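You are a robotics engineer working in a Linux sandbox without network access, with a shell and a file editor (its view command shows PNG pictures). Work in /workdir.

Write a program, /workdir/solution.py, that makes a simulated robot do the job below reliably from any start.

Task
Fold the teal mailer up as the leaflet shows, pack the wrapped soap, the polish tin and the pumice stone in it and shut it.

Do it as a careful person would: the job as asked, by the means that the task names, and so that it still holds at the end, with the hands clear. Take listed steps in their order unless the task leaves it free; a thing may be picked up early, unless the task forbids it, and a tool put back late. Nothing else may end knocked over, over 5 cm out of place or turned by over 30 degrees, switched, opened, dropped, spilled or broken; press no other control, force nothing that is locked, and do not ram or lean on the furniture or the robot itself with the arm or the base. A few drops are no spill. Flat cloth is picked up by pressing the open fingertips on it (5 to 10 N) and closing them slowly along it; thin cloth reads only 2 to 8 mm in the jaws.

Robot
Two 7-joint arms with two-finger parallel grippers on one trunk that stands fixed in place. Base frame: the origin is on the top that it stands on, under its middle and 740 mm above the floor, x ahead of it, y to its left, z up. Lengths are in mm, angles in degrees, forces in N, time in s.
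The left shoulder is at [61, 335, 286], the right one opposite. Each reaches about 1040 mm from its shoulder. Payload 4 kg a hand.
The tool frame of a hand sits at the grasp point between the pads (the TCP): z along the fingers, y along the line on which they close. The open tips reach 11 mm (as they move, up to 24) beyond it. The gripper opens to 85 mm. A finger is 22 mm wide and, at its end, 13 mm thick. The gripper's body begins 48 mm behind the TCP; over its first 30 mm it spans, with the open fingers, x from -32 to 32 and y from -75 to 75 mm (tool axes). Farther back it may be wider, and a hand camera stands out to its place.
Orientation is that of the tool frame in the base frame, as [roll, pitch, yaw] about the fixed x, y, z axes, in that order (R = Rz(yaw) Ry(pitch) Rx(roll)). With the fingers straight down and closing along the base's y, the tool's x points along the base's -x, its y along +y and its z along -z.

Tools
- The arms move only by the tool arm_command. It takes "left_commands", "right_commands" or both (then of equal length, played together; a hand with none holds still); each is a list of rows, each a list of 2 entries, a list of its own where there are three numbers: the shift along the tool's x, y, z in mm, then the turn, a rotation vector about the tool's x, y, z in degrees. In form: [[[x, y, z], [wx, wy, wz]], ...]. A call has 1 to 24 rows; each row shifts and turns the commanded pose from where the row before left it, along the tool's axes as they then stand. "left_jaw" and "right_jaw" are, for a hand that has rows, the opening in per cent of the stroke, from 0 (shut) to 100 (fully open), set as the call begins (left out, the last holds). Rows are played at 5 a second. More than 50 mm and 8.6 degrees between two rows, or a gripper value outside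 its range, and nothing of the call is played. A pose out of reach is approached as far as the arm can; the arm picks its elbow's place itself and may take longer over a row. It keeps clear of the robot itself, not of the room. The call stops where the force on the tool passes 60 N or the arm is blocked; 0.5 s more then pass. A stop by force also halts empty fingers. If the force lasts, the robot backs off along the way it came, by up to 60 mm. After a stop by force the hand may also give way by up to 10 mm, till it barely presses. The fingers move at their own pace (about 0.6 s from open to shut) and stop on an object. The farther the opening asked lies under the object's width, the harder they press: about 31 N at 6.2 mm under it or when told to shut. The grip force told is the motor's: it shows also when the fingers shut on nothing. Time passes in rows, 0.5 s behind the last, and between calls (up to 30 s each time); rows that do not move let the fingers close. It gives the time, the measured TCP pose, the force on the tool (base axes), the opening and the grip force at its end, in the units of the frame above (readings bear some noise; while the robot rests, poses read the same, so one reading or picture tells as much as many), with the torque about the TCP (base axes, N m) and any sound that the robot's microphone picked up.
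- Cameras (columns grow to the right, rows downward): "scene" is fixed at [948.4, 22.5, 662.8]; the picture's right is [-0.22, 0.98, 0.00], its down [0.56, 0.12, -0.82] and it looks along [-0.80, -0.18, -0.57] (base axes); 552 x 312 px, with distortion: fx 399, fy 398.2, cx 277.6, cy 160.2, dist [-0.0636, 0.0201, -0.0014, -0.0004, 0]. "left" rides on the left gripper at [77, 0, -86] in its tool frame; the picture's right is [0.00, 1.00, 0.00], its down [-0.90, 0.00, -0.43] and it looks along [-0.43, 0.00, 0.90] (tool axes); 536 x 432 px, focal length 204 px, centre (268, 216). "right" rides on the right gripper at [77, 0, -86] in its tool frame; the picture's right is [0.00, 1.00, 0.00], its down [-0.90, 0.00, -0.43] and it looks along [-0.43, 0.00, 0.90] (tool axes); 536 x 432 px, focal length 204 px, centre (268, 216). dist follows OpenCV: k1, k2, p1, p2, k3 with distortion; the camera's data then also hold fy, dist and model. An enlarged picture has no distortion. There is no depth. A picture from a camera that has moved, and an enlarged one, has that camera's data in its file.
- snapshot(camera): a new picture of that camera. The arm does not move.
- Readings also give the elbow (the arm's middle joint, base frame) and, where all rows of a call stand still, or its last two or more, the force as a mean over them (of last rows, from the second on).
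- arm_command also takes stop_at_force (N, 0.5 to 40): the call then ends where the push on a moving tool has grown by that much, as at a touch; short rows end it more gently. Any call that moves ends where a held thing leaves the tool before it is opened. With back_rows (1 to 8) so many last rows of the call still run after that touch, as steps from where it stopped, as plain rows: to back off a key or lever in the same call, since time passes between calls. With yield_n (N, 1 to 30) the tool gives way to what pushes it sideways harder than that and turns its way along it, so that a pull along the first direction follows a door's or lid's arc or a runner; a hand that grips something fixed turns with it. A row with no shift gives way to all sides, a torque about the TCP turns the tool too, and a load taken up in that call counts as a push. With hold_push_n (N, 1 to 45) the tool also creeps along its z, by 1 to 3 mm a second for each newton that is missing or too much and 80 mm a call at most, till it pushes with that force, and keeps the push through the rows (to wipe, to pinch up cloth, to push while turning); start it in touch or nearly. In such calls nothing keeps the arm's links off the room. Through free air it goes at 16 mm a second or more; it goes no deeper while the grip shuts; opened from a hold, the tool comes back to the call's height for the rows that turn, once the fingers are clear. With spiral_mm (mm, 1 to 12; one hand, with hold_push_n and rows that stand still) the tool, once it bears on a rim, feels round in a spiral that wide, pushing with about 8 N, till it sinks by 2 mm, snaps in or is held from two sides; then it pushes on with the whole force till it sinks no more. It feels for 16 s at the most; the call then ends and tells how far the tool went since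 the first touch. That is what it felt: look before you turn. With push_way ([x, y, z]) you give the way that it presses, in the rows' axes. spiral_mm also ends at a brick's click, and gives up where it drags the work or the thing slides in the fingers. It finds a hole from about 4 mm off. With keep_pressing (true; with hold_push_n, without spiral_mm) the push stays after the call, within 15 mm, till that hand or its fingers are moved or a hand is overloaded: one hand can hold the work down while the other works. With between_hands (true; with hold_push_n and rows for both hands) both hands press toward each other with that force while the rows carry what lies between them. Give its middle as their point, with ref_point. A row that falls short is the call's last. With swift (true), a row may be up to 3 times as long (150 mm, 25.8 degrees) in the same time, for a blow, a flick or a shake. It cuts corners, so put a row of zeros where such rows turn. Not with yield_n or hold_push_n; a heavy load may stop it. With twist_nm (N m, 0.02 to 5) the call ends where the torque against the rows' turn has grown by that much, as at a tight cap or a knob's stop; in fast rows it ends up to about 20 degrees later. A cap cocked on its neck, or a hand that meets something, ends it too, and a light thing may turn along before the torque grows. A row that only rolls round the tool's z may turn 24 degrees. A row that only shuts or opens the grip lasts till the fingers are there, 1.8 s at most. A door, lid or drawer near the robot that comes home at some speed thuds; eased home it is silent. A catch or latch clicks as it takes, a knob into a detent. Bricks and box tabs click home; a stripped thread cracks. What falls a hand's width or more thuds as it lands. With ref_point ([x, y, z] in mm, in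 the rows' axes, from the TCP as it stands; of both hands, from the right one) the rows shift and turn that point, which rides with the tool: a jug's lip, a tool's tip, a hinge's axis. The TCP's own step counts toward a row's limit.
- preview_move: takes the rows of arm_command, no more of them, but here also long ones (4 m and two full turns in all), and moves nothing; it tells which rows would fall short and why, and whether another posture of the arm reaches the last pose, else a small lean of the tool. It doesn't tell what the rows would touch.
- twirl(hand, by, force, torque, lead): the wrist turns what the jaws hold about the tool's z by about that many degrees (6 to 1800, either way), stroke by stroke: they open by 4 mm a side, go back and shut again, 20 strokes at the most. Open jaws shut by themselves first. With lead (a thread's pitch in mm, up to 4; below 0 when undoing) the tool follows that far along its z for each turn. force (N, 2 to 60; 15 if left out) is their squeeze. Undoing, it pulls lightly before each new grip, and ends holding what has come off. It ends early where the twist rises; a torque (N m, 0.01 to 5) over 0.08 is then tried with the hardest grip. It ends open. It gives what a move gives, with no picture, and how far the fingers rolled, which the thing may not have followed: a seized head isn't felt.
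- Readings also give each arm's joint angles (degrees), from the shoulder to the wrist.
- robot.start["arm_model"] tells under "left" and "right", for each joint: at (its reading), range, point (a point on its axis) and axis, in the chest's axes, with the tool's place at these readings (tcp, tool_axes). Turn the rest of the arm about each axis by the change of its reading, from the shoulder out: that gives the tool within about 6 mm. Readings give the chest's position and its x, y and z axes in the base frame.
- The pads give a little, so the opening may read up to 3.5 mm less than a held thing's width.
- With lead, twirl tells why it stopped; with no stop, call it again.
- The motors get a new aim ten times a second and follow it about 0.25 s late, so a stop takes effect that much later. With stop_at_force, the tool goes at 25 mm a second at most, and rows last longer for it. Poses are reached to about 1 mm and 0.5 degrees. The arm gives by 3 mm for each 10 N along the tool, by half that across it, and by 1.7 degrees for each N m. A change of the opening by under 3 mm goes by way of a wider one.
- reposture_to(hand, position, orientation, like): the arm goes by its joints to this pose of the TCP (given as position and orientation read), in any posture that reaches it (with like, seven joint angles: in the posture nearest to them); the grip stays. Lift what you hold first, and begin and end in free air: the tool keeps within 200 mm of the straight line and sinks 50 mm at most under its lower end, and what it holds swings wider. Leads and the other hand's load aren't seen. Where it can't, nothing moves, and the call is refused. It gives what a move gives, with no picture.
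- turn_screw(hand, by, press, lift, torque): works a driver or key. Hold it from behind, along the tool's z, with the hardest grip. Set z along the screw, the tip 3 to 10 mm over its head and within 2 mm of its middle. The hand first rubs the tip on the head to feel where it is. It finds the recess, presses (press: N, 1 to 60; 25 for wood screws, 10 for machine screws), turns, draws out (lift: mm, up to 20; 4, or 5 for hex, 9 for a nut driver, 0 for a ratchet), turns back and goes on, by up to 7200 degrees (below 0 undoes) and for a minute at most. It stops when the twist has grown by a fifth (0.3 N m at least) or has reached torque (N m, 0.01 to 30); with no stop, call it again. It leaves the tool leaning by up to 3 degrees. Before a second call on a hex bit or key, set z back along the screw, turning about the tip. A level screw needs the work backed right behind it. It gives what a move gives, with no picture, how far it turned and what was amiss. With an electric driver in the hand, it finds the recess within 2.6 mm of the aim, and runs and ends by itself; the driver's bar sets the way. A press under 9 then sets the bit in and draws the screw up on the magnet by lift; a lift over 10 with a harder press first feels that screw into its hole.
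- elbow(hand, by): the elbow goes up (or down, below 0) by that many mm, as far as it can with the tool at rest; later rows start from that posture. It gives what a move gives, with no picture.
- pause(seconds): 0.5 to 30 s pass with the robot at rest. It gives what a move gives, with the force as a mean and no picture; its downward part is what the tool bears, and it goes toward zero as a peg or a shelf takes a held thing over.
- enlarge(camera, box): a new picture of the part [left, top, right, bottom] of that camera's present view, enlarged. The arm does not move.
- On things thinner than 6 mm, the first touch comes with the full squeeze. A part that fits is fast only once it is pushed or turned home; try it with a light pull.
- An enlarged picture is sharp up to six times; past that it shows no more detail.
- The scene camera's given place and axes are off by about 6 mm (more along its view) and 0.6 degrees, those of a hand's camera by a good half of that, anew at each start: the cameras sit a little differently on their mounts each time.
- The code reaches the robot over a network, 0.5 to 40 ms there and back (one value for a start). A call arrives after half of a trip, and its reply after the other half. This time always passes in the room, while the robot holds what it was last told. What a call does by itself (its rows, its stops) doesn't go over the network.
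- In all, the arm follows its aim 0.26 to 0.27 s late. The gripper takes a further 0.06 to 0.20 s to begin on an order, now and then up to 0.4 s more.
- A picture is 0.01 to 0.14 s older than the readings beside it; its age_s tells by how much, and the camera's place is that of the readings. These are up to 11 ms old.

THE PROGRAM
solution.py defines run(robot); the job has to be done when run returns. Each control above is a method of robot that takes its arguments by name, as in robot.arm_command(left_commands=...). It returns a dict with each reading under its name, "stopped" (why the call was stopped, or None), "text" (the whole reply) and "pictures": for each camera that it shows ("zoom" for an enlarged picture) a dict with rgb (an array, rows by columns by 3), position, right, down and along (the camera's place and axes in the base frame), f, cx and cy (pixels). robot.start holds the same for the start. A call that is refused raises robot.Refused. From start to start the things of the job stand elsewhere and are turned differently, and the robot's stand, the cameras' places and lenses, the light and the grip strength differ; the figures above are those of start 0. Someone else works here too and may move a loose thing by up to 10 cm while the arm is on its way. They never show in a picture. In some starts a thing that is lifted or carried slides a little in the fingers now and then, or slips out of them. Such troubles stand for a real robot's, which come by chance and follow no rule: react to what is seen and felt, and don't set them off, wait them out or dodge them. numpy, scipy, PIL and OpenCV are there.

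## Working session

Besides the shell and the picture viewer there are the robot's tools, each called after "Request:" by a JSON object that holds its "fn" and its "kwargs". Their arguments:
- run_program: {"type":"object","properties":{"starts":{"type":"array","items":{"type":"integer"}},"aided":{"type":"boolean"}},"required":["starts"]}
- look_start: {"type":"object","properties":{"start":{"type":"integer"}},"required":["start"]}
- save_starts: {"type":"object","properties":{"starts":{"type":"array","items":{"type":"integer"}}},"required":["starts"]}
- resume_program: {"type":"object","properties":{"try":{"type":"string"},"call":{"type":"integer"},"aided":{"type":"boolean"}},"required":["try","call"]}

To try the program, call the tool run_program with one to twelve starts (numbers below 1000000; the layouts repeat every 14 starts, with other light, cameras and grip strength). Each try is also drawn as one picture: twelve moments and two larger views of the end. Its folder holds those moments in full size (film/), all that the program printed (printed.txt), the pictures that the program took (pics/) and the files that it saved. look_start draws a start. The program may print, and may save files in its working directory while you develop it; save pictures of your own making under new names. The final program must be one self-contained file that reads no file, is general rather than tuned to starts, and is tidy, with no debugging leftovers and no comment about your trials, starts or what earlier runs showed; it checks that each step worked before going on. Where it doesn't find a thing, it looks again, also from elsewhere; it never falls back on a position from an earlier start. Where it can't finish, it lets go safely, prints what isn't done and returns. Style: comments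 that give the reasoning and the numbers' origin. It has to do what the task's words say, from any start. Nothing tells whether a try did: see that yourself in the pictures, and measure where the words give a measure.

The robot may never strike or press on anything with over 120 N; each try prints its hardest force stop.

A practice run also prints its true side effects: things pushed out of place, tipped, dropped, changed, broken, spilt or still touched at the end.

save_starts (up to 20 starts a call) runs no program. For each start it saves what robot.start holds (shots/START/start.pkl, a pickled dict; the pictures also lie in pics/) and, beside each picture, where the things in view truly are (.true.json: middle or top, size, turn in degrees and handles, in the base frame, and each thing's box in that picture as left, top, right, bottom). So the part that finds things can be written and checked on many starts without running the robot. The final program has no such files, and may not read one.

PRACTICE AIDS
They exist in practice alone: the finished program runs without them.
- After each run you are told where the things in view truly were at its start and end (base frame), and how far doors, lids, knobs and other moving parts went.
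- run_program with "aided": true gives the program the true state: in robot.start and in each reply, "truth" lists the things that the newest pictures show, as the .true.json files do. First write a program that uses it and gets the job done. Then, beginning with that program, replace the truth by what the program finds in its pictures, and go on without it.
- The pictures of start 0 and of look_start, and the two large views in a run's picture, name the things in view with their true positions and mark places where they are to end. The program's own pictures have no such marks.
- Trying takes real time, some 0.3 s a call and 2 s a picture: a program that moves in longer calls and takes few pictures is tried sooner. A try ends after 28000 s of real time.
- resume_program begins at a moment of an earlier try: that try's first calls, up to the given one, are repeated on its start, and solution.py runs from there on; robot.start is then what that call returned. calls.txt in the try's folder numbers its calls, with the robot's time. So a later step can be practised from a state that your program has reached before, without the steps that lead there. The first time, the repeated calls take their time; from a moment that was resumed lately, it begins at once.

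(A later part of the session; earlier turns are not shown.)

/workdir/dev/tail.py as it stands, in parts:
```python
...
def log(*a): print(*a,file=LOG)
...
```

```bash
cd /workdir; cat > lg <<'E'
#!/bin/bash
# lg RUN fromstep [tostep]
awk -v a=$2 -v b=${3:-$2} '/^===/{k=$2} k>=a&&k<=b' /workdir/runs/$1/log.txt | grep -v " settle \| travel .*[0-9] *$" | sed 's/  */ /g; s/dM=//; s/, /,/g; s/; the commanded pose is now the measured one//' | cut -c1-${W:-170}
E
chmod +x lg; ./lg 058_start3 2 5 | head -150
```

```text
=== 2 fold_front(60,) call 31 t 31 cpu 10
 plan 2.38 at [266. -64.1 78.9] stay right [u=-40 cam=180 sid=0 for=5] hold [u=20 v=42 cam=-90 for=-15 sid=0] 7.8s
 look#37 [267. -63.1 78.9] [-1,1],0.1 share 0.94 0.3s
38 54s take L[19,42,6] F[0,0,0] w0.0 [-1,1],0.1 
39 55s bear L[19,43,5] F[4,1,19] w0.0 [-1,1],0.1 
40 56s bear L[19,43,5] F[6,4,35] w0.0 [-1,1],0.1 
41 56s bear L[19,42,5] F[5,4,41] w0.0 [-1,1],0.1 
42 57s bear L[19,42,5] F[8,4,44] w0.0 [-1,1],0.1 
 look#47 [266.2 -63.9 78.6] [0,-1],0.4 share 0.93 0.2s
48 66s fold_front (lF[6,4,44]) R[-39,-98,1] F[1,0,0] w48.6 [-1,-1],0.4 
49 68s bite (lF[7,4,43]) R[-38,-98,1] F[0,0,-1] w48.6 [-1,-1],0.4 
50 70s bite (lF[6,4,42]) R[-39,-92,2] F[0,-11,0] w50.5 [-1,0],0.4 fw=2 
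51 72s bite (lF[6,5,43]) R[-39,-92,2] F[-1,-12,1] w50.7 [-1,0],0.4 
52 73s bite (lF[6,5,43]) R[-39,-92,2] F[-1,-13,0] w50.7 [-1,0],0.4 
53 77s fold_front (lF[7,6,44]) R[-40,-85,38] F[-4,-18,2] w52.1 [-1,1],-0.6,tilt7 fw=16 bw=7 row=2 
54 79s fold_front (lF[6,6,43]) R[-38,-96,9] F[0,1,-1] w48.8 [-1,0],-0.6 fw=4 bw=0 
55 82s fold_front (lF[6,5,42]) R[-39,-58,44] F[1,0,0] w48.8 [-1,0],-0.6 
56 86s fold_front L[19,42,5] F[6,5,42] w0.0 R[-39,-58,44] F[0,0,0] w48.8 [-1,0],-0.6 
57 89s fold_front (lF[6,6,42]) R[-40,-94,80] F[0,0,0] w48.8 [-1,0],-0.6 
58 90s let_go L[20,42,32] F[-1,0,1] w0.0 [-1,0],-0.6 
 look#60 [265.7 -65. 78.3] [0,0],-0.3 share 0.91 fw=-1/3 0.2s
FAILED the fold stands at only -1 degrees
61 92s recover L[22,52,107] F[0,-1,0] w0.0 [0,0],-0.3 
62 94s recover R[-38,-97,156] F[0,0,0] w48.8 [0,0],-0.3 
 plan 1.59 at [265.7 -65. 78.3] stay left [u=70 cam=0 sid=0 for=5] hold [u=20 v=42 cam=90 for=-15 sid=0] 3.5s
 look#69 [266.4 -64.9 78.5] [0,0],-0.5 share 0.96 fw=1/3 0.2s
70 112s take R[21,43,6] F[0,0,1] w0.0 [0,0],-0.5 
71 113s bear R[21,43,5] F[-4,0,20] w0.0 [0,0],-0.5 
72 114s bear R[21,43,5] F[-5,0,37] w0.0 [0,0],-0.5 
73 114s bear R[21,43,5] F[-6,1,43] w0.0 [0,0],-0.5 
 look#78 [267. -64.6 78.5] [-1,1],-0.5 share 0.92 fw=1/3 0.2s
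79 121s fold_front L[68,-100,1] F[1,0,5] w48.0 (rF[-6,0,43]) [-1,1],-0.5 fw=1 
80 122s bite L[68,-100,1] F[1,1,4] w48.0 (rF[-7,0,42]) [-1,1],-0.5 
81 124s bite L[68,-92,1] F[0,-6,2] w48.8 (rF[-6,0,43]) [-1,1],-0.5 fw=3 
82 126s bite L[68,-91,2] F[0,-11,1] w49.8 (rF[-5,0,43]) [-1,1],-0.5 
83 127s bite L[69,-91,2] F[-1,-13,1] w50.6 (rF[-7,0,43]) [-1,1],0.5 
84 132s fold_front L[69,-80,38] F[2,-12,2] w50.6 (rF[-5,2,43]) [0,2],0.5,tilt3 bw=3 fw=31 
85 134s fold_front L[67,-98,7] F[1,-1,0] w48.3 (rF[-4,2,43]) [0,2],0.5 bw=0 fw=11 
86 137s fold_front L[68,-64,45] F[1,-7,4] w50.0 (rF[-4,3,43]) [0,2],0.5 fw=56 
87 141s fold_front L[68,-63,46] F[1,-6,3] w50.0 R[21,45,5] F[-5,2,44] w0.0 [0,2],0.5 
88 144s fold_front L[69,-94,80] F[0,0,0] w48.4 (rF[-4,3,43]) [0,2],0.5 fw=29 
89 145s let_go R[21,43,34] F[0,0,0] w0.0 [0,2],0.5 
 look#91 [265.9 -63.6 78.9] [-1,1],0.1 share 0.93 fw=31/29 0.2s
=== 3 fold_front(160,) call 91 t 145 cpu 23
 plan 1.14 at [265.9 -63.6 78.9] stay right [u=-70 cam=180 sid=0 for=5] hold [u=45 v=25 cam=-45 for=0 sid=15] 4.3s
 look#98 [265.6 -63.3 79. ] [-1,0],-0.0 share 0.94 fw=30/29 0.3s
99 157s take L[46,24,6] F[0,1,1] w0.0 [-1,0],-0.0 
100 158s bear L[46,24,4] F[2,4,19] w0.0 [-1,0],-0.0 
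101 159s bear L[46,24,4] F[4,5,34] w0.0 [-1,0],-0.0 
102 160s bear L[46,24,4] F[8,8,42] w0.0 [-1,0],-0.0 
 look#106 [264.5 -64.6 78.5] [1,-1],0.5 share 0.84 fw=30/29 0.3s
107 166s fold_front (lF[7,7,42]) R[-69,-95,23] F[-1,0,0] w48.8 [1,-1],0.5 
108 172s fold_front (lF[7,6,42]) R[-69,-6,41] F[0,-4,0] w49.4 [0,-2],0.5 fw=127 
109 174s fold_front (lF[7,7,41]) R[-69,5,27] F[-4,-6,17] w50.9 [0,-2],0.5 lfe=-32 fw=149 rfe=-32 
110 184s fold_front L[47,23,4] F[6,6,42] w0.0 R[-70,8,24] F[-1,-2,9] w48.7 [0,-2],0.5 lfe=-59 fw=155 rfe=-59 
111 186s fold_front (lF[7,8,41]) R[-69,-46,98] F[0,0,0] w48.0 [0,-2],0.5 fw=92 lfe=-31 rfe=-31 
112 188s let_go L[48,23,32] F[-1,0,0] w0.0 [0,-2],0.5 
 look#114 [265.2 -65.4 78.4] [1,-1],0.6 share 0.76 fw=90/92 0.3s
=== 4 raise_back call 114 t 188 cpu 29
 plan 1.54 at [ 322. -144. 90.] right [u=-70 v=-56.5 cam=0 for=0 sid=15] hold [u=50 v=88 cam=90 for=-8 sid=20] 10.0s
 look#121 [261.6 -64.5 77.5] [1,-4],1.5 share 0.64 fw=90/92 0.3s
122 208s take R[-69,-56,32] F[0,0,0] w59.8 [1,-4],1.5 
123 210s take R[-71,-56,28] F[0,1,0] w2.8 [1,1],0.5 fw=90 
124 214s bring R[-121,-145,29] F[0,0,0] w2.8 [-62,-75],12.5,tilt1 
 look#126 [ 321.7 -140.9 89.9] [0,1],0.1,tilt1 share 0.79 fw=93/89 0.3s
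 plan 0.79 at [ 321.7 -140.9 89.9] stay right [u=-70 v=-56.5 cam=0 for=0 sid=15] hold [u=50 v=88 cam=90 for=-16 sid=20] 4.0s
 look#132 [ 321.5 -140.3 89.9] [-1,1],0.1,tilt1 share 0.89 fw=92/89 0.3s
133 230s take L[50,86,8] F[0,0,2] w0.0 [-1,1],0.1,tilt1 
134 231s bear L[50,86,6] F[3,-1,14] w0.0 [-2,1],0.1,tilt1 
135 231s bear L[50,86,6] F[5,0,24] w0.0 [-2,1],0.1,tilt1 
136 232s bear L[50,86,6] F[7,1,27] w0.0 [-2,1],0.1,tilt1 
137 236s raise_back (lF[7,0,28]) R[-73,36,135] F[-5,-2,-4] w2.8 [-1,43],0.1,tilt75 bw=75 fw=34 
138 239s raise_back L[50,86,6] F[7,1,26] w0.0 R[-73,36,135] F[-5,-2,-3] w2.8 [-1,43],0.1,tilt75 
139 240s raise_back L[50,87,16] F[-1,2,0] w0.0 [3,53],0.1,tilt64 bw=58 fw=45 l=5 
140 242s raise_back R[-69,-17,108] F[0,1,0] w3.0 [3,19],0.1,tilt44 bw=42 fw=58 l=2 
141 244s raise_back L[49,87,126] F[0,0,0] w0.0 [3,19],0.1,tilt44 
142 246s raise_back R[-70,-56,28] F[0,0,1] w3.0 [2,1],0.1 fw=90 bw=33 
 look#144 [ 321.9 -137. 90. ] [-1,1],-0.0 share 0.88 fw=89/90 bw=33/33 0.4s
=== 5 fold_back call 144 t 246 cpu 45
 plan 1.40 at [ 321.9 -137. 90. ] stay left [s=1 cam=0 sid=15 for=15] hold [u=-70 v=-56.5 cam=0 for=0 sid=15] 2.3s
145 250s bear R[-73,-55,27] F[-3,-1,5] w3.0 [-1,1],-0.0,tilt1 
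146 251s bear R[-73,-56,24] F[0,0,6] w3.0 [-1,0],-0.0,tilt10 fw=100 
147 251s bear R[-73,-55,22] F[-1,-2,7] w3.0 [-1,-2],-0.0,tilt18 fw=108 
148 252s bear R[-72,-55,20] F[-1,-1,8] w3.0 [0,-3],-0.0,tilt22 fw=112 
149 253s bear R[-72,-56,19] F[0,-1,10] w3.0 [0,-4],-0.0,tilt25 fw=115 bw=32 
150 254s bear R[-72,-56,19] F[1,-1,11] w3.0 [0,-5],-0.0,tilt26 bw=30 
151 254s bear R[-72,-57,17] F[0,-2,12] w3.1 [0,-7],-0.0,tilt28 l=-0 fw=118 bw=26 
152 255s bear R[-71,-58,16] F[0,-1,12] w3.1 [0,-8],-0.0,tilt29 bw=24 
 look#157 [ 328.5 -137.3 89.9] [1,-4],0.1,tilt27 share 0.43 fw=89/118 bw=31/-2 0.5s
158 271s fold_back L[117,55,123] F[0,0,-1] w60.4 (rF[0,-4,6]) [1,-5],0.1,tilt33 fw=123 rlw=-2 bw=-10 
159 272s pinch_flap L[117,62,123] F[0,0,-1] w0.0 (rF[1,-4,6]) [1,-5],0.1,tilt33 
FAILED the flap is not between the fingers
160 274s recover L[126,62,198] F[-1,0,0] w0.0 (rF[1,-4,6]) [1,-5],0.1,tilt33 
161 276s recover R[-70,-52,17] F[-1,0,0] w44.0 [1,-1],-0.9,tilt1 fw=76 bw=-1 
162 278s recover R[-62,-48,88] F[0,-1,-1] w44.0 [1,1],-0.9 
 plan 1.86 at [ 322. -144. 90.] left [s=1 cam=180 sid=15 for=15] hold [u=-35 v=-56.5 cam=0 for=0 sid=0] 4.5s
 look#170 [ 328.4 -135.3 89.4] [-1,1],-0.4 share 0.79 fw=81/76 bw=45/-1 0.3s
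171 290s take R[-34,-56,31] F[0,1,0] w60.4 [-1,1],-0.4 
172 292s take R[-34,-58,26] F[0,-1,0] w2.7 [-1,-1],0.6 fw=90 
173 293s bring R[-42,-52,26] F[0,0,0] w2.7 [-10,5],0.6 
 look#175 [ 323.6 -144.7 90.3] [0,1],-0.3 share 0.73 fw=80/90 bw=46/0 0.3s
 plan 1.70 at [ 322. -144. 90.] left [s=1 cam=180 sid=15 for=15] hold [u=-35 v=-56.5 cam=0 for=0 sid=0] 2.7s
176 297s bring R[-33,-54,26] F[1,0,1] w2.7 [0,2],-0.3 
 look#178 [ 322.6 -144.4 90.3] [-1,1],-0.3 share 0.73 fw=80/90 bw=46/-0 0.3s
 plan 1.49 at [ 322.6 -144.4 90.3] stay left [s=1 cam=180 sid=15 for=15] hold [u=-35 v=-56.5 cam=0 for=0 sid=0] 2.2s
179 301s bear R[-34,-56,24] F[0,0,5] w2.7 [-1,1],-0.3,tilt4 fw=94 
180 301s bear R[-34,-56,22] F[0,1,6] w2.7 [-1,-1],-0.3,tilt13 fw=103 
181 302s bear R[-34,-56,19] F[-1,0,7] w2.7 [-1,-3],-0.3,tilt20 fw=110 
182 303s bear R[-33,-57,18] F[-1,-1,7] w2.7 [0,-5],-0.3,tilt23 fw=113 bw=-3 
183 304s bear R[-33,-57,15] F[0,-1,6] w2.7 [0,-7],-0.3,tilt28 fw=118 
184 304s bear R[-33,-58,13] F[0,-3,6] w2.7 [0,-10],-0.3,tilt32 fw=122 
185 305s bear R[-32,-58,9] F[2,-2,5] w2.7 [1,-14],-0.3,tilt39 fw=130 
186 306s bear R[-32,-58,7] F[-1,-3,5] w2.7 [1,-16],-0.3,tilt43 fw=134 
FAILED there is nothing to bear on
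187 308s recover R[-32,-58,9] F[0,0,0] w44.0 [1,-9],-0.3 fw=80 bw=-0 
188 310s recover R[-34,-55,82] F[0,-1,0] w44.0 [0,-6],-1.3 fw=76 row=0 
 plan 0.85 at [ 283. -144. 75.] left [s=1 cam=0 sid=15 for=0] hold [u=-70 v=-56.5 cam=0 for=0 sid=0] 1.9s
 look#193 [ 329.9 -143.3 89.5] [-1,1],-0.5 share 0.76 fw=80/76 bw=46/-0 0.2s
194 316s take R[-69,-57,30] F[0,0,-1] w60.2 [-1,1],-0.5 
195 318s take R[-69,-57,25] F[0,0,3] w3.0 [-2,0],0.5 fw=90 
196 320s bring R[-82,10,27] F[0,1,0] w3.0 [-2,47],-14.5,tilt1 
 look#198 [ 283.6 -142.8 75. ] [-2,0],-0.0,tilt1 share 0.68 fw=80/89 bw=47/1 0.3s
 plan 0.15 at [ 283.6 -142.8 75. ] stay left [s=1 cam=0 sid=15 for=0] hold [u=-70 v=-56.5 cam=0 for=0 sid=0] 0.6s
199 322s bear R[-70,-56,25] F[-2,0,9] w3.0 [-1,0],-0.0 
200 323s bear R[-70,-56,25] F[-1,2,10] w3.0 [-1,0],-0.0 
201 323s bear R[-70,-56,25] F[-1,2,15] w3.0 [-1,0],-0.0 
 look#206 [ 284.4 -142.8 75.1] [-2,1],-0.1 share 0.64 fw=80/90 bw=47/-0 0.3s
207 330s fold_back L[114,54,122] F[-1,0,0] w59.7 (rF[-1,2,13]) [-2,1],-0.1 
208 331s pinch_flap L[114,62,122] F[1,0,0] w0.0 (rF[-1,1,14]) [-2,1],-0.1 
FAILED the flap is not between the fingers
209 333s recover L[124,62,198] F[0,1,-1] w0.0 (rF[-1,2,13]) [-2,1],-0.1 
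210 335s recover R[-70,-56,26] F[0,0,1] w44.0 [-2,1],-0.1 fw=79 
211 337s recover R[-70,-55,95] F[0,0,0] w44.0 [-2,1],-0.1 
 plan 0.40 at [ 284.4 -142.8 75.1] stay left [s=1 cam=180 sid=15 for=0] hold [u=-70 v=-56.5 cam=0 for=0 sid=0] 0.8s
 look#216 [ 283.6 -141.9 74.7] [-2,0],0.3 share 0.75 fw=81/79 bw=48/-0 0.2s
217 342s take R[-69,-57,32] F[0,-1,-1] w60.1 [-2,0],0.3 
218 344s take R[-69,-57,27] F[0,0,0] w2.6 [-2,0],0.3 fw=90 
219 344s bear R[-69,-57,26] F[0,2,12] w2.6 [-3,0],0.3 
220 345s bear R[-69,-57,26] F[0,1,11] w2.6 [-2,0],0.3 
221 346s bear R[-69,-57,26] F[1,2,15] w2.6 [-2,0],0.3 
 look#226 [ 284.4 -142.9 75. ] [-2,1],-0.0 share 0.60 fw=80/90 bw=47/-0 0.3s
227 357s fold_back L[116,56,123] F[-1,0,0] w60.1 (rF[0,1,12]) [-2,1],-0.0 
228 358s pinch_flap L[115,64,124] F[1,0,0] w0.1 (rF[1,2,9]) [-2,1],-0.0 
FAILED the flap is not between the fingers
229 360s recover L[125,63,198] F[0,0,1] w0.1 (rF[1,2,11]) [-2,1],-0.0 
230 362s recover R[-69,-56,27] F[0,0,0] w44.1 [-2,1],-0.0 fw=79 
231 364s recover R[-70,-55,98] F[0,0,1] w44.1 [-2,1],-0.0 
```

```bash
cd /workdir; ./lg 058_start8 2 9 | grep -v " bear [LR]" | head -170
```

```text
=== 2 fold_front(60,) call 30 t 33 cpu 10
 plan 1.58 at [212.5 -69.2 106.1] stay left [u=-40 cam=180 sid=0 for=25] hold [u=-20 v=42 cam=90 for=0 sid=15] 5.4s
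 look#34 [214. -69.6 106.1] [1,1],-0.1 share 0.95 0.3s
35 52s take R[-20,42,5] F[-1,-1,0] w0.0 [1,1],-0.1 
 look#43 [213.5 -69.6 106.3] [2,0],-0.3 share 0.92 0.2s
44 59s fold_front L[-40,-99,3] F[1,0,3] w48.4 (rF[-1,4,43]) [2,0],-0.3 
45 60s bite L[-40,-99,3] F[1,0,3] w48.4 (rF[-1,4,43]) [2,0],-0.3 
46 62s bite L[-40,-92,3] F[-2,-8,2] w49.7 (rF[0,4,42]) [2,0],-0.3 
47 64s bite L[-41,-92,3] F[-1,-11,2] w50.6 (rF[0,4,42]) [2,0],-0.3 
48 65s bite L[-41,-91,3] F[-1,-14,0] w50.9 (rF[-1,5,42]) [2,0],-0.3 
49 69s fold_front L[-41,-80,41] F[1,-12,3] w50.2 (rF[0,5,42]) [1,0],-0.3 fw=35 
50 71s fold_front L[-41,-96,9] F[0,0,1] w48.6 (rF[-1,4,42]) [1,0],-0.3 fw=12 
51 74s fold_front L[-41,-63,53] F[0,-5,2] w49.2 (rF[-1,5,43]) [1,0],-0.3 fw=58 
52 78s fold_front L[-41,-63,53] F[-1,-4,1] w49.2 R[-20,42,3] F[-1,3,43] w0.0 [2,0],-0.3 
53 81s fold_front L[-41,-93,83] F[0,0,-1] w48.7 (rF[-2,5,43]) [2,0],-0.3 fw=30 
54 82s let_go R[-21,42,32] F[0,1,0] w0.0 [2,0],-0.3 
 look#56 [212.1 -68.9 106.3] [1,-1],-0.3 share 0.92 fw=31/30 0.2s
=== 3 fold_front(160,) call 56 t 82 cpu 17
 plan 1.75 at [212.1 -68.9 106.3] stay right [u=-70 cam=180 sid=0 for=5] hold [u=45 v=25 cam=-90 for=0 sid=15] 4.9s
 look#63 [212.6 -68.2 106. ] [0,0],-0.0 share 0.93 fw=31/30 0.2s
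64 104s take L[45,25,5] F[0,0,1] w0.0 [0,0],-0.0 
 look#71 [212.8 -69.6 106.2] [1,0],-0.2 share 0.93 fw=31/30 0.3s
72 110s fold_front (lF[11,-1,42]) R[-70,-96,25] F[1,0,0] w48.4 [1,0],-0.2 
73 115s fold_front (lF[9,2,41]) R[-70,-7,41] F[0,-3,2] w49.1 [1,0],-0.2 fw=124 
74 117s fold_front (lF[9,3,41]) R[-70,2,28] F[-3,-7,17] w51.0 [1,0],-0.2 lfe=-20 fw=145 rfe=-20 
75 127s fold_front L[46,25,3] F[8,3,42] w0.0 R[-70,6,26] F[-2,-3,11] w49.6 [1,0],-0.2 lfe=-43 fw=151 rfe=-43 
76 130s fold_front (lF[10,1,42]) R[-70,-45,98] F[0,0,0] w48.4 [1,0],-0.2 fw=89 lfe=-20 rfe=-20 
77 131s let_go L[47,25,31] F[0,0,1] w0.0 [1,0],-0.2 
 look#79 [212.7 -69.6 106.2] [0,0],-0.2 share 0.82 fw=91/89 0.2s
=== 4 raise_back call 79 t 131 cpu 24
 plan 1.61 at [ 326.5 -144. 90. ] right [u=-35 v=-56.5 cam=0 for=0 sid=15] hold [u=80 v=88 cam=135 for=-16 sid=20] 7.1s
 look#85 [213.3 -70.6 106.1] [2,0],-0.1 share 0.93 fw=95/89 0.3s
86 148s take R[-33,-55,34] F[0,1,0] w60.5 [2,0],-0.1 
87 150s take R[-35,-55,28] F[0,0,0] w2.9 [2,1],-0.1 
88 155s bring R[-152,-133,29] F[0,-1,0] w2.9 [-101,-89],-16.1 
 look#90 [ 326.6 -144.4 89.8] [1,0],0.2 share 0.87 fw=95/90 0.2s
 plan 0.76 at [ 326.6 -144.4 89.8] stay right [u=-35 v=-56.5 cam=0 for=0 sid=15] hold [u=80 v=88 cam=135 for=-16 sid=20] 2.5s
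 look#96 [ 326.3 -143.7 89.8] [1,-1],0.2 share 0.84 fw=92/90 0.3s
97 167s take L[81,87,6] F[1,-1,4] w0.0 [1,-1],0.2,tilt1 
101 173s raise_back (lF[6,1,29]) R[-37,36,136] F[0,-2,-2] w3.1 [0,42],-0.8,tilt74 fw=35 row=2 bw=74 
102 177s raise_back L[80,87,4] F[5,1,29] w0.0 R[-37,36,136] F[-1,-1,-2] w3.1 [0,42],-0.8,tilt74 
103 178s raise_back L[81,89,15] F[0,1,0] w0.0 [0,53],0.2,tilt63 fw=46 bw=57 l=4 
104 180s raise_back R[-35,-17,109] F[1,0,0] w2.6 [1,17],0.2,tilt44 fw=58 bw=42 l=2 
105 182s raise_back L[80,89,125] F[-1,0,0] w0.0 [2,19],0.2,tilt44 
106 184s raise_back R[-36,-55,30] F[0,-1,0] w2.6 [1,1],0.2,tilt1 fw=90 bw=33 
 look#108 [ 324.5 -143.7 89.4] [1,-1],0.6,tilt1 share 0.82 fw=92/90 bw=33/33 0.4s
=== 5 fold_back call 108 t 184 cpu 35
 plan 2.03 at [ 248.5 -192. 45. ] left [s=1 cam=0 sid=30 for=0] hold [u=-35 v=-56.5 cam=0 for=0 sid=15] 3.1s
112 195s bring R[-114,59,28] F[-1,0,1] w2.6 [-48,74],-44.4 row=1 
 look#114 [ 250.4 -191.9 45.4] [0,1],-0.4 share 0.84 fw=92/90 bw=35/33 0.3s
 plan 1.01 at [ 250.4 -191.9 45.4] stay left [s=1 cam=0 sid=30 for=0] hold [u=-35 v=-56.5 cam=0 for=0 sid=15] 1.7s
 look#120 [ 249. -192.7 45.4] [2,0],0.6 share 0.82 fw=94/90 bw=32/32 0.2s
121 208s fold_back L[115,54,121] F[0,1,1] w60.9 (rF[-1,-2,12]) [1,0],-0.4,tilt2 rlw=5 fw=93 bw=73 l=6 
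122 210s pinch_flap L[114,61,121] F[-2,2,1] w3.0 (rF[-1,-1,10]) [2,-1],-0.4,tilt5 rlw=-0 fw=95 bw=80 
123 210s fold_back L[115,56,120] F[-1,2,1] w3.0 (rF[0,-1,11]) [2,-1],-0.4,tilt4 bw=84 l=3 
128 216s fold_back L[115,21,103] F[-2,0,14] w3.3 (rF[0,-2,12]) [2,-1],-0.4 l=-32 bw=123 
129 217s bear (lF[-2,0,13]) R[-35,-57,28] F[0,-2,4] w3.2 [2,-1],-0.4 
130 217s bear (lF[-1,-1,14]) R[-35,-57,28] F[1,-1,0] w3.2 [2,-1],-0.4 
131 219s let_go (lF[-1,-1,13]) R[-34,-57,31] F[0,0,0] w43.7 [2,-1],-0.4,tilt1 fw=76 
132 221s let_go (lF[-1,-1,12]) R[-20,-59,88] F[1,1,-1] w43.7 [2,-1],-0.4,tilt1 
136 226s fold_back L[116,3,88] F[1,9,26] w3.7 [2,-1],-0.4,tilt1 rbe=-11 l=-51 bw=143 
137 234s fold_back L[116,0,80] F[0,1,13] w3.4 R[-6,-190,247] F[1,1,0] w43.7 [2,-1],-0.4,tilt1 rbe=-41 l=-61 bw=152 
138 236s fold_back L[117,33,103] F[0,-1,3] w2.4 [4,10],-0.4 rbe=-19 l=-33 bw=123 
139 238s fold_back L[122,36,112] F[0,1,0] w84.9 [4,3],-4.4 l=-30 bw=98 
140 240s fold_back L[122,61,222] F[0,1,1] w84.9 [5,0],-5.4 bw=84 
 look#142 [ 251.6 -189.4 40.2] [1,0],-0.2 share 0.86 fw=80/76 bw=83/84 l=-27/-30 rfe=-17/-20 lfe=-18/-20 rbe=-16/-19 lbe=-15/0 0.4s
=== 6 fold_ear('front',1) call 142 t 240 cpu 42
 plan 0.91 at [ 261.5 -144. 90. ] left [las=15 tur=90 sid=0 ahe=0 for=0] hold [u=-70 v=-56.5 cam=180 for=0 sid=0] 3.5s
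 look#151 [ 251.9 -189.4 39.9] [0,0],0.1 share 0.93 fw=80/76 bw=84/84 l=-29/-30 rfe=-18/-20 lfe=-19/-20 rbe=-15/-19 lbe=-16/-19 0.4s
152 258s take L[-69,-56,31] F[1,1,0] w60.1 [0,0],0.1 
153 260s take L[-69,-56,25] F[-1,0,0] w2.8 [0,1],0.1 fw=90 bw=82 
154 266s bring L[31,-61,28] F[1,0,1] w2.8 [34,28],48.1,tilt1 bw=78 
155 266s bring L[35,-60,26] F[0,0,2] w2.8 [35,28],50.1 
 look#157 [ 261. -145.9 90. ] [1,0],0.0 share 0.90 fw=80/90 bw=78/78 l=-30/-30 rfe=-18/-20 lfe=-20/-20 rbe=-15/-19 lbe=-18/-19 0.3s
 plan 0.35 at [ 261. -145.9 90. ] stay left [las=15 tur=90 sid=0 ahe=0 for=0] hold [u=-70 v=-56.5 cam=180 for=0 sid=0] 1.2s
158 269s let_go L[-67,-57,27] F[-1,0,0] w43.8 [1,0],0.0 fw=76 
159 271s let_go L[-67,-57,87] F[0,0,-1] w43.8 [1,0],0.0 
 look#167 [ 261.4 -145.5 89.9] [1,0],0.1 share 0.91 fw=79/76 bw=78/78 l=-30/-30 rfe=-20/-20 lfe=-21/-20 rbe=-15/-19 lbe=-18/-19 0.3s
168 281s take R[-71,-58,32] F[-1,1,1] w60.0 [1,0],0.1 
169 283s take R[-71,-58,27] F[0,0,3] w2.9 [0,-1],0.1 fw=90 
 look#176 [ 261.8 -146.8 89.9] [1,-1],0.1 share 0.93 fw=79/90 bw=77/77 l=-29/-30 rfe=-20/-20 lfe=-20/-20 rbe=-15/-19 lbe=-17/-19 0.5s
177 295s fold_ear L[65,-33,23] F[-1,0,-1] w0.1 (rF[-3,1,11]) [1,-1],0.1 rfe=164 bw=76 
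178 298s fold_ear L[65,-33,24] F[0,1,0] w0.1 R[-71,-58,26] F[0,2,13] w2.9 [1,-2],0.1 
179 300s fold_ear L[130,-25,85] F[0,1,0] w0.1 (rF[0,1,15]) [1,-1],0.1 rfe=92 
 look#181 [ 262.1 -146.3 89.8] [0,-1],0.2 share 0.91 fw=79/90 bw=76/76 l=-29/-30 rfe=93/92 lfe=-20/-20 rbe=-15/-18 lbe=-19/-19 0.5s
=== 7 fold_ear('back',1) call 181 t 300 cpu 50
 plan 1.12 at [ 262.1 -146.3 89.8] stay left [las=15 tur=90 sid=30 ahe=40 for=10] hold [u=-70 v=-56.5 cam=180 for=0 sid=0] 7.8s
 look#186 [ 261.8 -146.8 90.3] [1,-1],-0.3 share 0.80 fw=79/90 bw=76/76 l=-28/-30 rfe=93/92 lfe=-19/-20 rbe=-19/-18 lbe=-19/-19 0.3s
187 321s fold_ear L[128,29,23] F[1,0,0] w0.1 (rF[-1,0,10]) [1,-2],-0.3 rbe=99 
188 323s fold_ear L[63,39,20] F[0,-1,0] w0.1 (rF[-1,0,12]) [1,-1],-0.3 rbe=167 
189 326s fold_ear L[64,38,20] F[1,1,1] w0.1 R[-71,-58,25] F[-1,0,10] w3.3 [1,-1],-0.3 
190 328s fold_ear L[128,27,82] F[0,1,0] w0.1 (rF[-1,0,10]) [1,-2],-0.3 rbe=93 
 look#192 [ 262.3 -145.4 90.1] [-1,-2],-0.1 share 0.88 fw=80/90 bw=74/74 l=-29/-30 rfe=93/92 lfe=-19/-20 rbe=93/93 lbe=-19/-19 0.3s
=== 8 right_back_wall(1,) call 192 t 328 cpu 61
 plan 0.21 at [ 262.3 -145.4 90.1] stay left [tur=0 sid=0 for=10] hold [u=-70 v=-56.5 cam=180 for=0 sid=0] 0.3s
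 look#198 [ 262.5 -144.5 90.3] [-2,-2],-0.3 share 0.85 fw=93/90 bw=74/74 l=-30/-30 rfe=93/92 lfe=-20/-20 rbe=93/93 lbe=-18/-19 0.5s
199 337s right_back_wall L[100,8,49] F[0,0,6] w0.1 (rF[-1,0,11]) [-2,-1],-0.3 bw=92 
200 338s right_back_wall L[101,8,76] F[0,0,0] w0.1 (rF[0,0,16]) [-2,-2],-0.3 bw=84 
 look#202 [ 262.7 -144. 90.2] [-2,-1],-0.2 share 0.86 fw=94/90 bw=84/84 l=-30/-30 rfe=93/92 lfe=-19/-20 rbe=93/92 lbe=-18/-19 0.4s
=== 9 roll(1,) call 202 t 338 cpu 62
 plan 0.92 at [ 262.7 -144. 90.2] stay left [for=15 sid=15] hold [u=-70 v=-56.5 cam=180 for=0 sid=-15] 2.1s
204 343s let_go R[-73,-55,27] F[0,0,0] w43.8 [-2,1],-0.2 fw=76 
205 344s let_go R[-73,-55,88] F[0,-1,0] w43.8 [-2,1],-0.2 
 look#211 [ 262. -146.3 89.8] [0,0],0.2 share 0.91 fw=80/76 bw=83/83 l=-31/-30 rfe=93/92 lfe=-21/-20 rbe=94/92 lbe=-18/-19 0.4s
212 350s take R[-73,-57,35] F[0,-1,0] w60.0 [0,0],0.2 
213 352s take R[-71,-57,30] F[0,0,2] w2.7 [-1,-1],0.2 fw=90 bw=81 
 look#226 [ 262.6 -147.1 90. ] [1,-1],0.0 share 0.88 fw=80/90 bw=82/81 l=-31/-30 rfe=93/92 lfe=-20/-20 rbe=94/92 lbe=-19/-19 0.4s
227 363s roll L[212,-28,6] F[-2,1,2] w53.7 (rF[2,0,15]) [1,-1],0.0 
228 364s bite L[213,-29,6] F[-1,0,2] w53.7 (rF[3,0,15]) [1,-1],0.0 
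229 366s bite L[204,-28,5] F[9,0,5] w55.6 (rF[-2,0,17]) [-1,-1],0.0 
230 368s bite L[203,-28,5] F[12,1,5] w55.6 (rF[-6,0,13]) [-2,-1],0.0 
231 371s roll L[179,-28,55] F[6,1,7] w54.6 (rF[-4,-1,9]) [-3,0],0.0 riw=40 rwt=13 
232 373s roll L[210,-28,14] F[0,1,0] w53.5 (rF[0,0,13]) [0,-1],0.0 riw=15 rwt=-0 
233 376s roll L[185,-28,32] F[5,1,2] w54.2 (rF[-7,-1,13]) [-3,0],0.0 riw=35 rwt=9 
234 381s roll L[75,-23,105] F[0,0,2] w54.1 (rF[1,0,16]) [-1,0],0.0 riw=40 row=72 
235 382s roll L[59,-21,105] F[1,0,2] w53.6 (rF[1,0,12]) [-1,0],0.0 riw=33 rwt=7 row=86 
236 385s roll L[155,-28,69] F[1,0,0] w53.6 (rF[1,0,11]) [0,-1],0.0 riw=22 rwt=1 row=40 
237 386s roll L[240,3,97] F[-1,1,0] w53.6 (rF[-1,0,11]) [0,-1],0.0 
 look#239 [ 261.8 -148. 89.6] [1,-2],0.4 share 0.95 fw=81/90 bw=80/80 l=-30/-30 rfe=93/92 lfe=-21/-20 rbe=95/92 lbe=-20/-19 row=37/39 rwt=12/1 riw=12/22 0.3s
240 388s roll L[240,3,37] F[0,1,0] w53.6 (rF[1,0,10]) [1,-1],0.4 
241 394s roll L[124,3,75] F[2,1,1] w53.6 (rF[1,0,10]) [0,-1],0.4 rwt=8 riw=31 row=90 
242 398s roll L[79,0,39] F[4,0,5] w56.4 (rF[-3,0,13]) [0,-1],0.4 riw=51 rwt=69 rfe=95 
243 399s roll L[82,0,34] F[8,0,8] w41.3 (rF[-5,-1,14]) [-2,-1],0.4 riw=63 rfe=100 rbe=95 
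244 401s roll L[85,0,31] F[14,2,12] w28.7 (rF[-11,-1,10]) [-4,-1],0.4 rwt=68 riw=82 rfe=99 
245 402s roll L[97,0,32] F[-1,0,2] w21.8 [-1,0],0.4 rwt=63 riw=101 rfe=92 rbe=89 STOP stopped in row 4 (left hand): the held thing left the tool 
246 403s roll R[-70,-57,27] F[-3,1,10] w2.8 [0,0],0.4 
247 404s roll L[101,0,30] F[-2,-1,-1] w21.8 (rF[0,2,12]) [0,0],0.4 riw=105 
248 405s roll L[102,0,30] F[4,2,5] w12.6 (rF[0,1,13]) [1,-1],0.4 rwt=61 riw=119 
249 406s roll L[101,0,29] F[-2,-2,0] w9.3 (rF[0,1,12]) [1,-1],0.4 rfe=90 
260 416s roll L[101,0,31] F[-1,0,1] w44.6 (rF[3,1,8]) [1,-1],0.4 rwt=52 riw=98 row=88 
261 417s roll L[101,0,111] F[0,0,0] w44.1 (rF[2,0,8]) [1,-1],0.4 riw=70 rwt=37 rbe=86 row=52 
 look#263 [ 261.9 -146.9 89.7] [0,-1],0.3 share 0.96 fw=86/90 bw=81/82 l=-29/-30 rfe=93/90 lfe=-20/-20 rbe=95/86 lbe=-20/-19 row=48/52 rwt=54/37 riw=46/70 0.4s
FAILED the side wall's tabs did not catch
264 420s recover L[101,-1,185] F[0,1,-1] w44.1 (rF[2,0,9]) [0,-1],0.3 
265 422s recover R[-71,-57,28] F[0,-1,0] w44.1 [0,0],0.3 fw=76 
266 424s recover R[-79,-57,101] F[1,-1,0] w44.1 [0,0],0.3 
```

View /workdir/runs/058_start8/film.png

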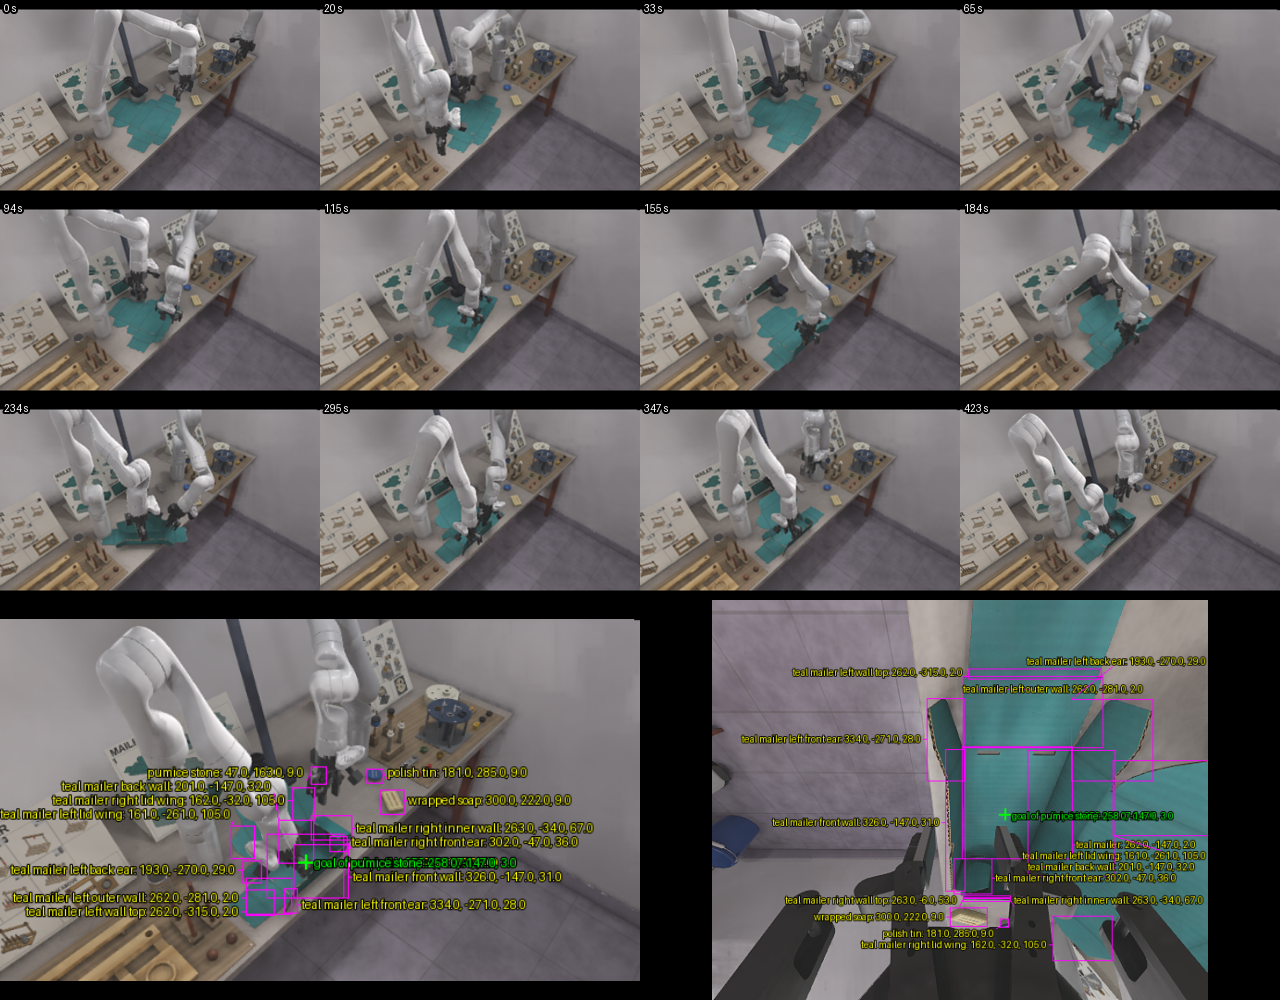

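```bash
cd /workdir; ./lg 058_start8 9 | sed -n '/^249/,/^260/p'; for r in 042 043 044 045; do echo == $r; cut -c1-200 runs/${r}_start3/printed.txt | tail -32; done
```

```text
249 406s roll L[101,0,29] F[-2,-2,0] w9.3 (rF[0,1,12]) [1,-1],0.4 rfe=90 
250 407s bear L[101,0,29] F[1,0,14] w9.3 (rF[0,1,11]) [1,-1],0.4 
251 408s bear L[101,0,29] F[-2,1,17] w9.3 (rF[1,1,10]) [1,-1],0.4 
252 409s bear L[101,0,29] F[2,3,23] w9.3 (rF[1,1,5]) [1,-1],0.4 
253 410s bear L[101,0,29] F[3,4,24] w9.3 (rF[1,0,5]) [1,-1],0.4 
254 410s bear L[101,0,29] F[2,4,30] w9.3 (rF[0,0,6]) [1,-1],0.4 
255 411s bear L[101,0,29] F[3,5,33] w9.3 (rF[1,0,6]) [1,-1],0.4 
256 412s bear L[101,0,28] F[5,6,36] w9.3 (rF[1,1,6]) [1,-1],0.4 
257 412s bear L[101,0,28] F[-1,2,19] w9.3 (rF[0,0,11]) [1,-1],0.4 
258 413s bear L[101,0,28] F[-3,-1,4] w9.3 (rF[0,-1,12]) [1,-1],0.4 
259 414s bear L[101,0,28] F[-2,-1,1] w9.3 [1,0],0.4 
260 416s roll L[101,0,31] F[-1,0,1] w44.6 (rF[3,1,8]) [1,-1],0.4 rwt=52 riw=98 row=88 
== 042
nudged l [100.6   7.1  72.2] F [ 0.1 -1.1 -0.5] w 0.0 M=[294.0, -58.0, 2.0],85.0,0 bw=83.5
1.005870434495806 {'hand': 'left', 'camera': -90, 'forward': 0, 'side': 15} {'hand': 'right', 'u': -70, 'camera': 180, 'side': 0}
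bite -2.0 4.2 l [204.4 -38.    3.7] F [4.1 0.2 1.8] w 55.2 M=[294.0, -59.0, 2.0],85.0,0 
bite 0.1 2.1 l [203.4 -37.7   3.8] F [6.2 0.8 0.9] w 55.6 M=[293.0, -59.0, 2.0],85.0,0 
bite 1.1 0.1 l [202.6 -37.5   3.6] F [8.2 0.1 1.1] w 55.6 M=[293.0, -60.0, 2.0],85.0,0 
50 l [181.7 -37.7  52.9] F [4.5 2.1 0.9] w 55.0 M=[293.0, -60.0, 2.0],85.0,0 row=0.7 rwt=26.6 riw=20.4 rfe=96.1 rbe=88.2
[6] l [210.8 -38.1  12.3] F [ 0.2  0.1 -0.2] w 53.8 M=[294.0, -58.0, 2.0],85.0,0 row=0.0 rwt=7.4 riw=4.6 rfe=96.1 rbe=88.2
[30] l [185.5 -38.   30.6] F [5.1 1.  2.3] w 55.2 M=[293.0, -62.0, 2.0],85.0,0 row=-0.0 rwt=22.9 riw=17.5 rfe=96.1 rbe=88.2
[15, 45] l [160.6 -38.4  62.5] F [2.  0.1 1.1] w 54.5 M=[293.0, -60.0, 2.0],85.0,0 row=13.8 rwt=34.1 riw=20.2 rfe=96.1 rbe=88.2
[45, 45] l [115.2 -34.6  97.3] F [ 1.2 -0.2  1.1] w 54.5 M=[293.0, -59.0, 2.0],85.0,0 row=46.0 rwt=32.7 riw=17.2 rfe=96.0 rbe=88.2
[60, 45] l [ 87.9 -27.6 104.7] F [ 0.4 -0.1  0.1] w 54.5 M=[293.0, -59.0, 2.0],85.0,0 row=64.8 rwt=29.1 riw=15.1 rfe=96.0 rbe=88.2
[75, 45] l [ 59.7 -23.  104.6] F [ 1.  -0.1 -0.3] w 54.5 M=[293.0, -59.0, 2.0],85.0,0 row=83.0 rwt=26.4 riw=13.6 rfe=96.0 rbe=88.2
[18, 45] l [156.3 -38.2  68.2] F [ 0.8 -0.2  1.1] w 54.1 M=[294.0, -58.0, 2.0],85.0,0 row=38.0 rwt=16.0 riw=7.9 rfe=96.0 rbe=88.2
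behind l [240.4  -0.9  40.4] F [ 0.3 -0.7  0.6] w 54.1 M=[294.0, -58.0, 2.0],85.0,0 row=37.9 rwt=16.0 riw=7.9 rfe=None rbe=88.2
[50, 3, 25] l [197.8  -2.4  80.4] F [-0.4 -0.3 -0.1] w 54.1 M=[294.0, -58.0, 2.0],85.0,0 row=50.3 rwt=16.0 riw=7.9 rfe=96.0 rbe=88.2 bw=None
[72, 5, 25] l [152.7  -1.9  88.7] F [ 1.  -0.   0.6] w 54.1 M=[293.0, -58.0, 2.0],85.0,0 row=72.6 rwt=19.6 riw=9.2 rfe=96.0 rbe=88.2 bw=None
[90, 10, 25] l [124.3  -2.6  77.5] F [ 0.8  0.1 -0.1] w 54.1 M=[293.0, -58.0, 2.0],85.0,0 row=88.9 rwt=22.4 riw=10.5 rfe=96.0 rbe=89.3 bw=None
[90, 30, 25] l [112.3  -2.4  72.5] F [1.7 0.8 0.3] w 54.1 M=[293.0, -59.0, 2.0],85.0,0 row=90.6 rwt=30.9 riw=14.7 rfe=96.0 rbe=91.4 bw=None
[90, 50, 25] l [100.5  -2.4  66.6] F [1.9 0.1 1.7] w 55.2 M=[293.0, -59.0, 2.0],85.0,0 row=90.6 rwt=45.8 riw=18.4 rfe=96.1 rbe=91.5 bw=None
[90, 67, 25] l [88.1 -2.6 58.2] F [2.2 0.5 2.3] w 55.9 M=[293.0, -59.0, 2.0],85.0,0 row=90.6 rwt=61.8 riw=20.2 rfe=96.1 rbe=92.3 bw=81.1
[90, 90, 10] l [80.3 -2.9 53.1] F [ 0.7 -0.2  2.9] w 55.9 M=[293.0, -59.0, 2.0],85.0,0 row=90.6 rwt=71.8 riw=20.2 rfe=96.1 rbe=93.6 bw=81.5
[90, 90, 20] l [79.6 -2.6 46.8] F [ 1.  -0.4  3.4] w 55.9 M=[293.0, -59.0, 2.0],85.0,0 row=90.6 rwt=77.3 riw=28.7 rfe=96.1 rbe=94.1 bw=82.0
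[90, 90, 30] l [78.4 -2.4 41.1] F [-0.4 -0.2  2.4] w 55.0 M=[293.0, -59.0, 2.0],85.0,0 row=90.5 rwt=81.7 riw=34.2 rfe=96.1 rbe=94.6 bw=82.5
[90, 90, 0] l [83.6 -2.4 39.4] F [-0.3  0.4  1.5] w 54.2 M=[293.0, -59.0, 2.0],85.0,0 row=90.2 rwt=84.6 riw=37.0 rfe=96.1 rbe=94.3 bw=83.0
jaws 40 l [85.3 -2.8 36.4] F [ 0.7 -0.1 -0.1] w 40.1 M=[293.0, -58.0, 2.0],85.0,0 row=89.0 rwt=89.8 riw=41.2 rfe=95.5 rbe=91.4 bw=83.9
    stopped in row 2 (left hand): the held thing left the tool; the commanded pose is now the measured one
[90, 90, 0] l [93.4 -1.  31. ] F [-2.9 -1.  -0.3] w 41.2 M=[293.0, -57.0, 2.0],85.0,0 row=88.3 rwt=91.0 riw=51.8 rfe=90.3 rbe=89.2 bw=84.1
jaws 26 l [93.3 -0.8 29.4] F [-0.6  0.4  0.2] w 26.7 M=[294.0, -57.0, 2.0],85.0,0 row=88.7 rwt=91.2 riw=61.8 rfe=90.2 rbe=89.6 bw=84.2
[90, 90, 0] l [101.1  -1.2  29.2] F [-3.5  0.3 -0.4] w 26.4 M=[294.0, -56.0, 2.0],85.0,0 row=89.1 rwt=91.6 riw=71.3 rfe=90.1 rbe=89.8 bw=84.3
jaws 9 l [99.4 -1.1 29.8] F [-4.6 -0.4  1.1] w 17.9 M=[294.0, -55.0, 2.0],84.0,0 row=88.9 rwt=84.8 riw=81.3 rfe=89.4 rbe=89.3 bw=83.5
[]
end l [103.1   1.  110.7] F [-0.5 -0.3  0.3] w 40.6 M=[293.0, -57.0, 2.0],85.0,0 row=51.0 rwt=52.4 riw=44.7 bw=None
== 043
wait l [97.8 -1.2 29. ] F [3.1 0.9 3.9] w 18.1 M=[293.0, -56.0, 2.0],85.0,0 row=89.2 rwt=84.4 riw=81.5 bw=83.6
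25.0
tilt l [99.7  0.1 30.3] F [ 0.8 -0.  -0.6] w 23.3 M=[293.0, -56.0, 2.0],85.0,0 row=89.8 rwt=85.2 riw=79.4 bw=83.5
shut l [100.1   0.7  31. ] F [6.6 0.6 4.4] w 14.5 M=[292.0, -58.0, 2.0],85.0,0 row=90.5 rwt=68.7 riw=106.8 bw=83.4
roll -3 l [100.2   0.5  30.6] F [ 4.2 -0.1  3.7] w 9.9 M=[292.0, -58.0, 2.0],85.0,0 row=90.4 rwt=65.1 riw=114.7 bw=83.4
roll 2 l [100.6   0.4  30.7] F [ 1.1 -0.9  0.5] w 9.0 M=[292.0, -57.0, 2.0],85.0,0 row=90.2 rwt=63.7 riw=116.0 bw=83.4
[]
open l [99.7  0.8 31.7] F [-0.8 -1.3  0.5] w 40.6 M=[293.0, -56.0, 2.0],85.0,0 row=87.7 rwt=64.8 riw=85.0 bw=83.2
== 044
down 0 l [100.   -1.7  30.5] F [ 3.9 -0.1  7.6] w 9.1 M=[292.0, -57.0, 2.0],85.0,0 row=90.2 rwt=63.8 riw=116.0 bw=83.4
down 1 l [100.   -1.7  30.5] F [ 3.9  2.1 13.3] w 9.1 M=[292.0, -57.0, 2.0],85.0,0 row=90.2 rwt=63.8 riw=116.0 bw=83.4
down 2 l [100.   -1.7  30.4] F [ 5.3  1.7 17.3] w 9.5 M=[292.0, -57.0, 2.0],85.0,0 row=90.2 rwt=64.3 riw=115.5 bw=83.4
down 3 l [99.7 -1.4 29.5] F [ 5.5  2.2 21.1] w 9.5 M=[292.0, -57.0, 2.0],85.0,0 row=89.9 rwt=73.7 riw=106.5 bw=83.4
down 4 l [99.9 -1.7 28.9] F [ 6.5  2.4 22.9] w 9.5 M=[292.0, -57.0, 2.0],85.0,0 row=89.7 rwt=81.2 riw=99.1 bw=83.4
['heard: click, click']
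open l [100.7  -1.7  30.4] F [-0.5 -0.5  0.9] w 40.8 M=[293.0, -56.0, 2.0],85.0,0 row=89.6 rwt=80.8 riw=98.4 bw=83.4
['heard: click, clicktime: 303.3']
== 045
80 r [-130.2  -25.    74.2] F [-0.2 -0.3  0.7] w 0.1 M=[294.0, 49.0, 2.0],85.0,0 lfe=94.5 bw=83.4
1.3398485543848973 {'hand': 'right', 'turn': 45, 'side': 30, 'ahead': 40, 'last': 15, 'forward': 10} {'hand': 'left', 'camera': -90, 'forward': 0, 'side': 0}
at r [-128.4  138.6   15.7] F [-0.6  0.   1. ] w 0.1 M=[294.0, 49.0, 2.0],85.0,0 lbe=-12.0 bw=83.5
[45] r [-149.4   50.6   17.3] F [-1.4 -0.  -0.2] w 0.1 M=[295.0, 49.0, 2.0],85.0,0 lbe=59.1 fw=91.2 bw=None
[106] r [-107.4   15.8   21.2] F [-1.1  0.   0.4] w 0.1 M=[295.0, 49.0, 2.0],85.0,0 lbe=99.5 fw=91.2 bw=None
[166] r [-64.   35.6  18.8] F [ 0.6 -1.  -0.3] w 0.1 M=[295.0, 49.0, 2.0],85.0,0 lbe=166.2 fw=91.2 bw=83.5
held r [-64.3  35.4  18.8] F [-0.6 -0.7 -0.1] w 0.1 M=[295.0, 49.0, 2.0],85.0,0 lbe=165.9
80 r [-130.7   25.    69.3] F [ 0.4  0.1 -0.5] w 0.1 M=[295.0, 49.0, 2.0],85.0,0 lbe=92.9 bw=None
0.15 {'hand': 'right', 'camera': -90, 'forward': 15, 'side': 15} {'hand': 'left', 'camera': -90, 'forward': 0, 'side': 0}
bite -2.0 2.7 r [-206.3  -39.6    5.3] F [-6.1 -0.1 10.4] w 56.6 M=[295.0, 49.0, 2.0],85.0,0 
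bite -0.7 4.1 r [-205.4  -39.4    5.7] F [-4.6  0.3  7.3] w 56.1 M=[295.0, 49.0, 2.0],85.0,0 
bite 1.4 1.8 r [-203.8  -39.5    5.4] F [-6.9 -0.   8. ] w 56.7 M=[295.0, 49.0, 2.0],85.0,0 
bite 2.3 0.8 r [-203.4  -39.6    5.4] F [-8.   0.3  7.1] w 57.1 M=[295.0, 49.0, 2.0],85.0,0 
50 r [-177.9  -39.6   52.4] F [-0.1  0.7 -0.4] w 54.9 M=[295.0, 50.0, 2.0],85.0,0 low=0.5 lwt=-0.5 liw=-0.5 lfe=94.4 lbe=92.8
[6] r [-210.8  -39.1   11.5] F [-0.7 -0.6 -0.6] w 54.9 M=[295.0, 50.0, 2.0],85.0,0 low=0.5 lwt=-0.5 liw=-0.5 lfe=94.4 lbe=92.8
[30] r [-185.5  -38.9   29.5] F [-0.1 -0.  -0.6] w 54.9 M=[295.0, 50.0, 2.0],85.0,0 low=0.5 lwt=-0.5 liw=-0.5 lfe=94.4 lbe=92.8
[15, 45] r [-159.9  -39.1   62.3] F [0.1 0.6 0.4] w 54.9 M=[295.0, 50.0, 2.0],85.0,0 low=0.5 lwt=-0.5 liw=-0.5 lfe=94.4 lbe=92.8
[45, 45] r [-115.2  -34.6   96.1] F [0.2 0.4 0.1] w 54.9 M=[295.0, 49.0, 2.0],85.0,0 low=0.5 lwt=-0.5 liw=None lfe=94.4 lbe=92.8
[60, 45] r [-87.  -28.  103.2] F [-0.2  0.3  0.4] w 54.9 M=[295.0, 49.0, 2.0],85.0,0 low=0.5 lwt=-0.5 liw=None lfe=94.4 lbe=92.8
[75, 45] r [-60.  -22.7 102. ] F [-0.2  0.4 -0.3] w 54.9 M=[295.0, 49.0, 2.0],85.0,0 low=0.5 lwt=None liw=None lfe=94.4 lbe=92.8
Traceback (most recent call last):
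  File "solution.py", line 903, in run
    f.roll(w,s)
    ~~~~~~^^^^^
  File "solution.py", line 848, in roll
    if float(ab(g.now, keys[0]).split('=')[-1]) < 60: raise Failed('no lift')
                                                      ^^^^^^^^^^^^^^^^^^^^^^^
<run_path>.Failed: no lift
```

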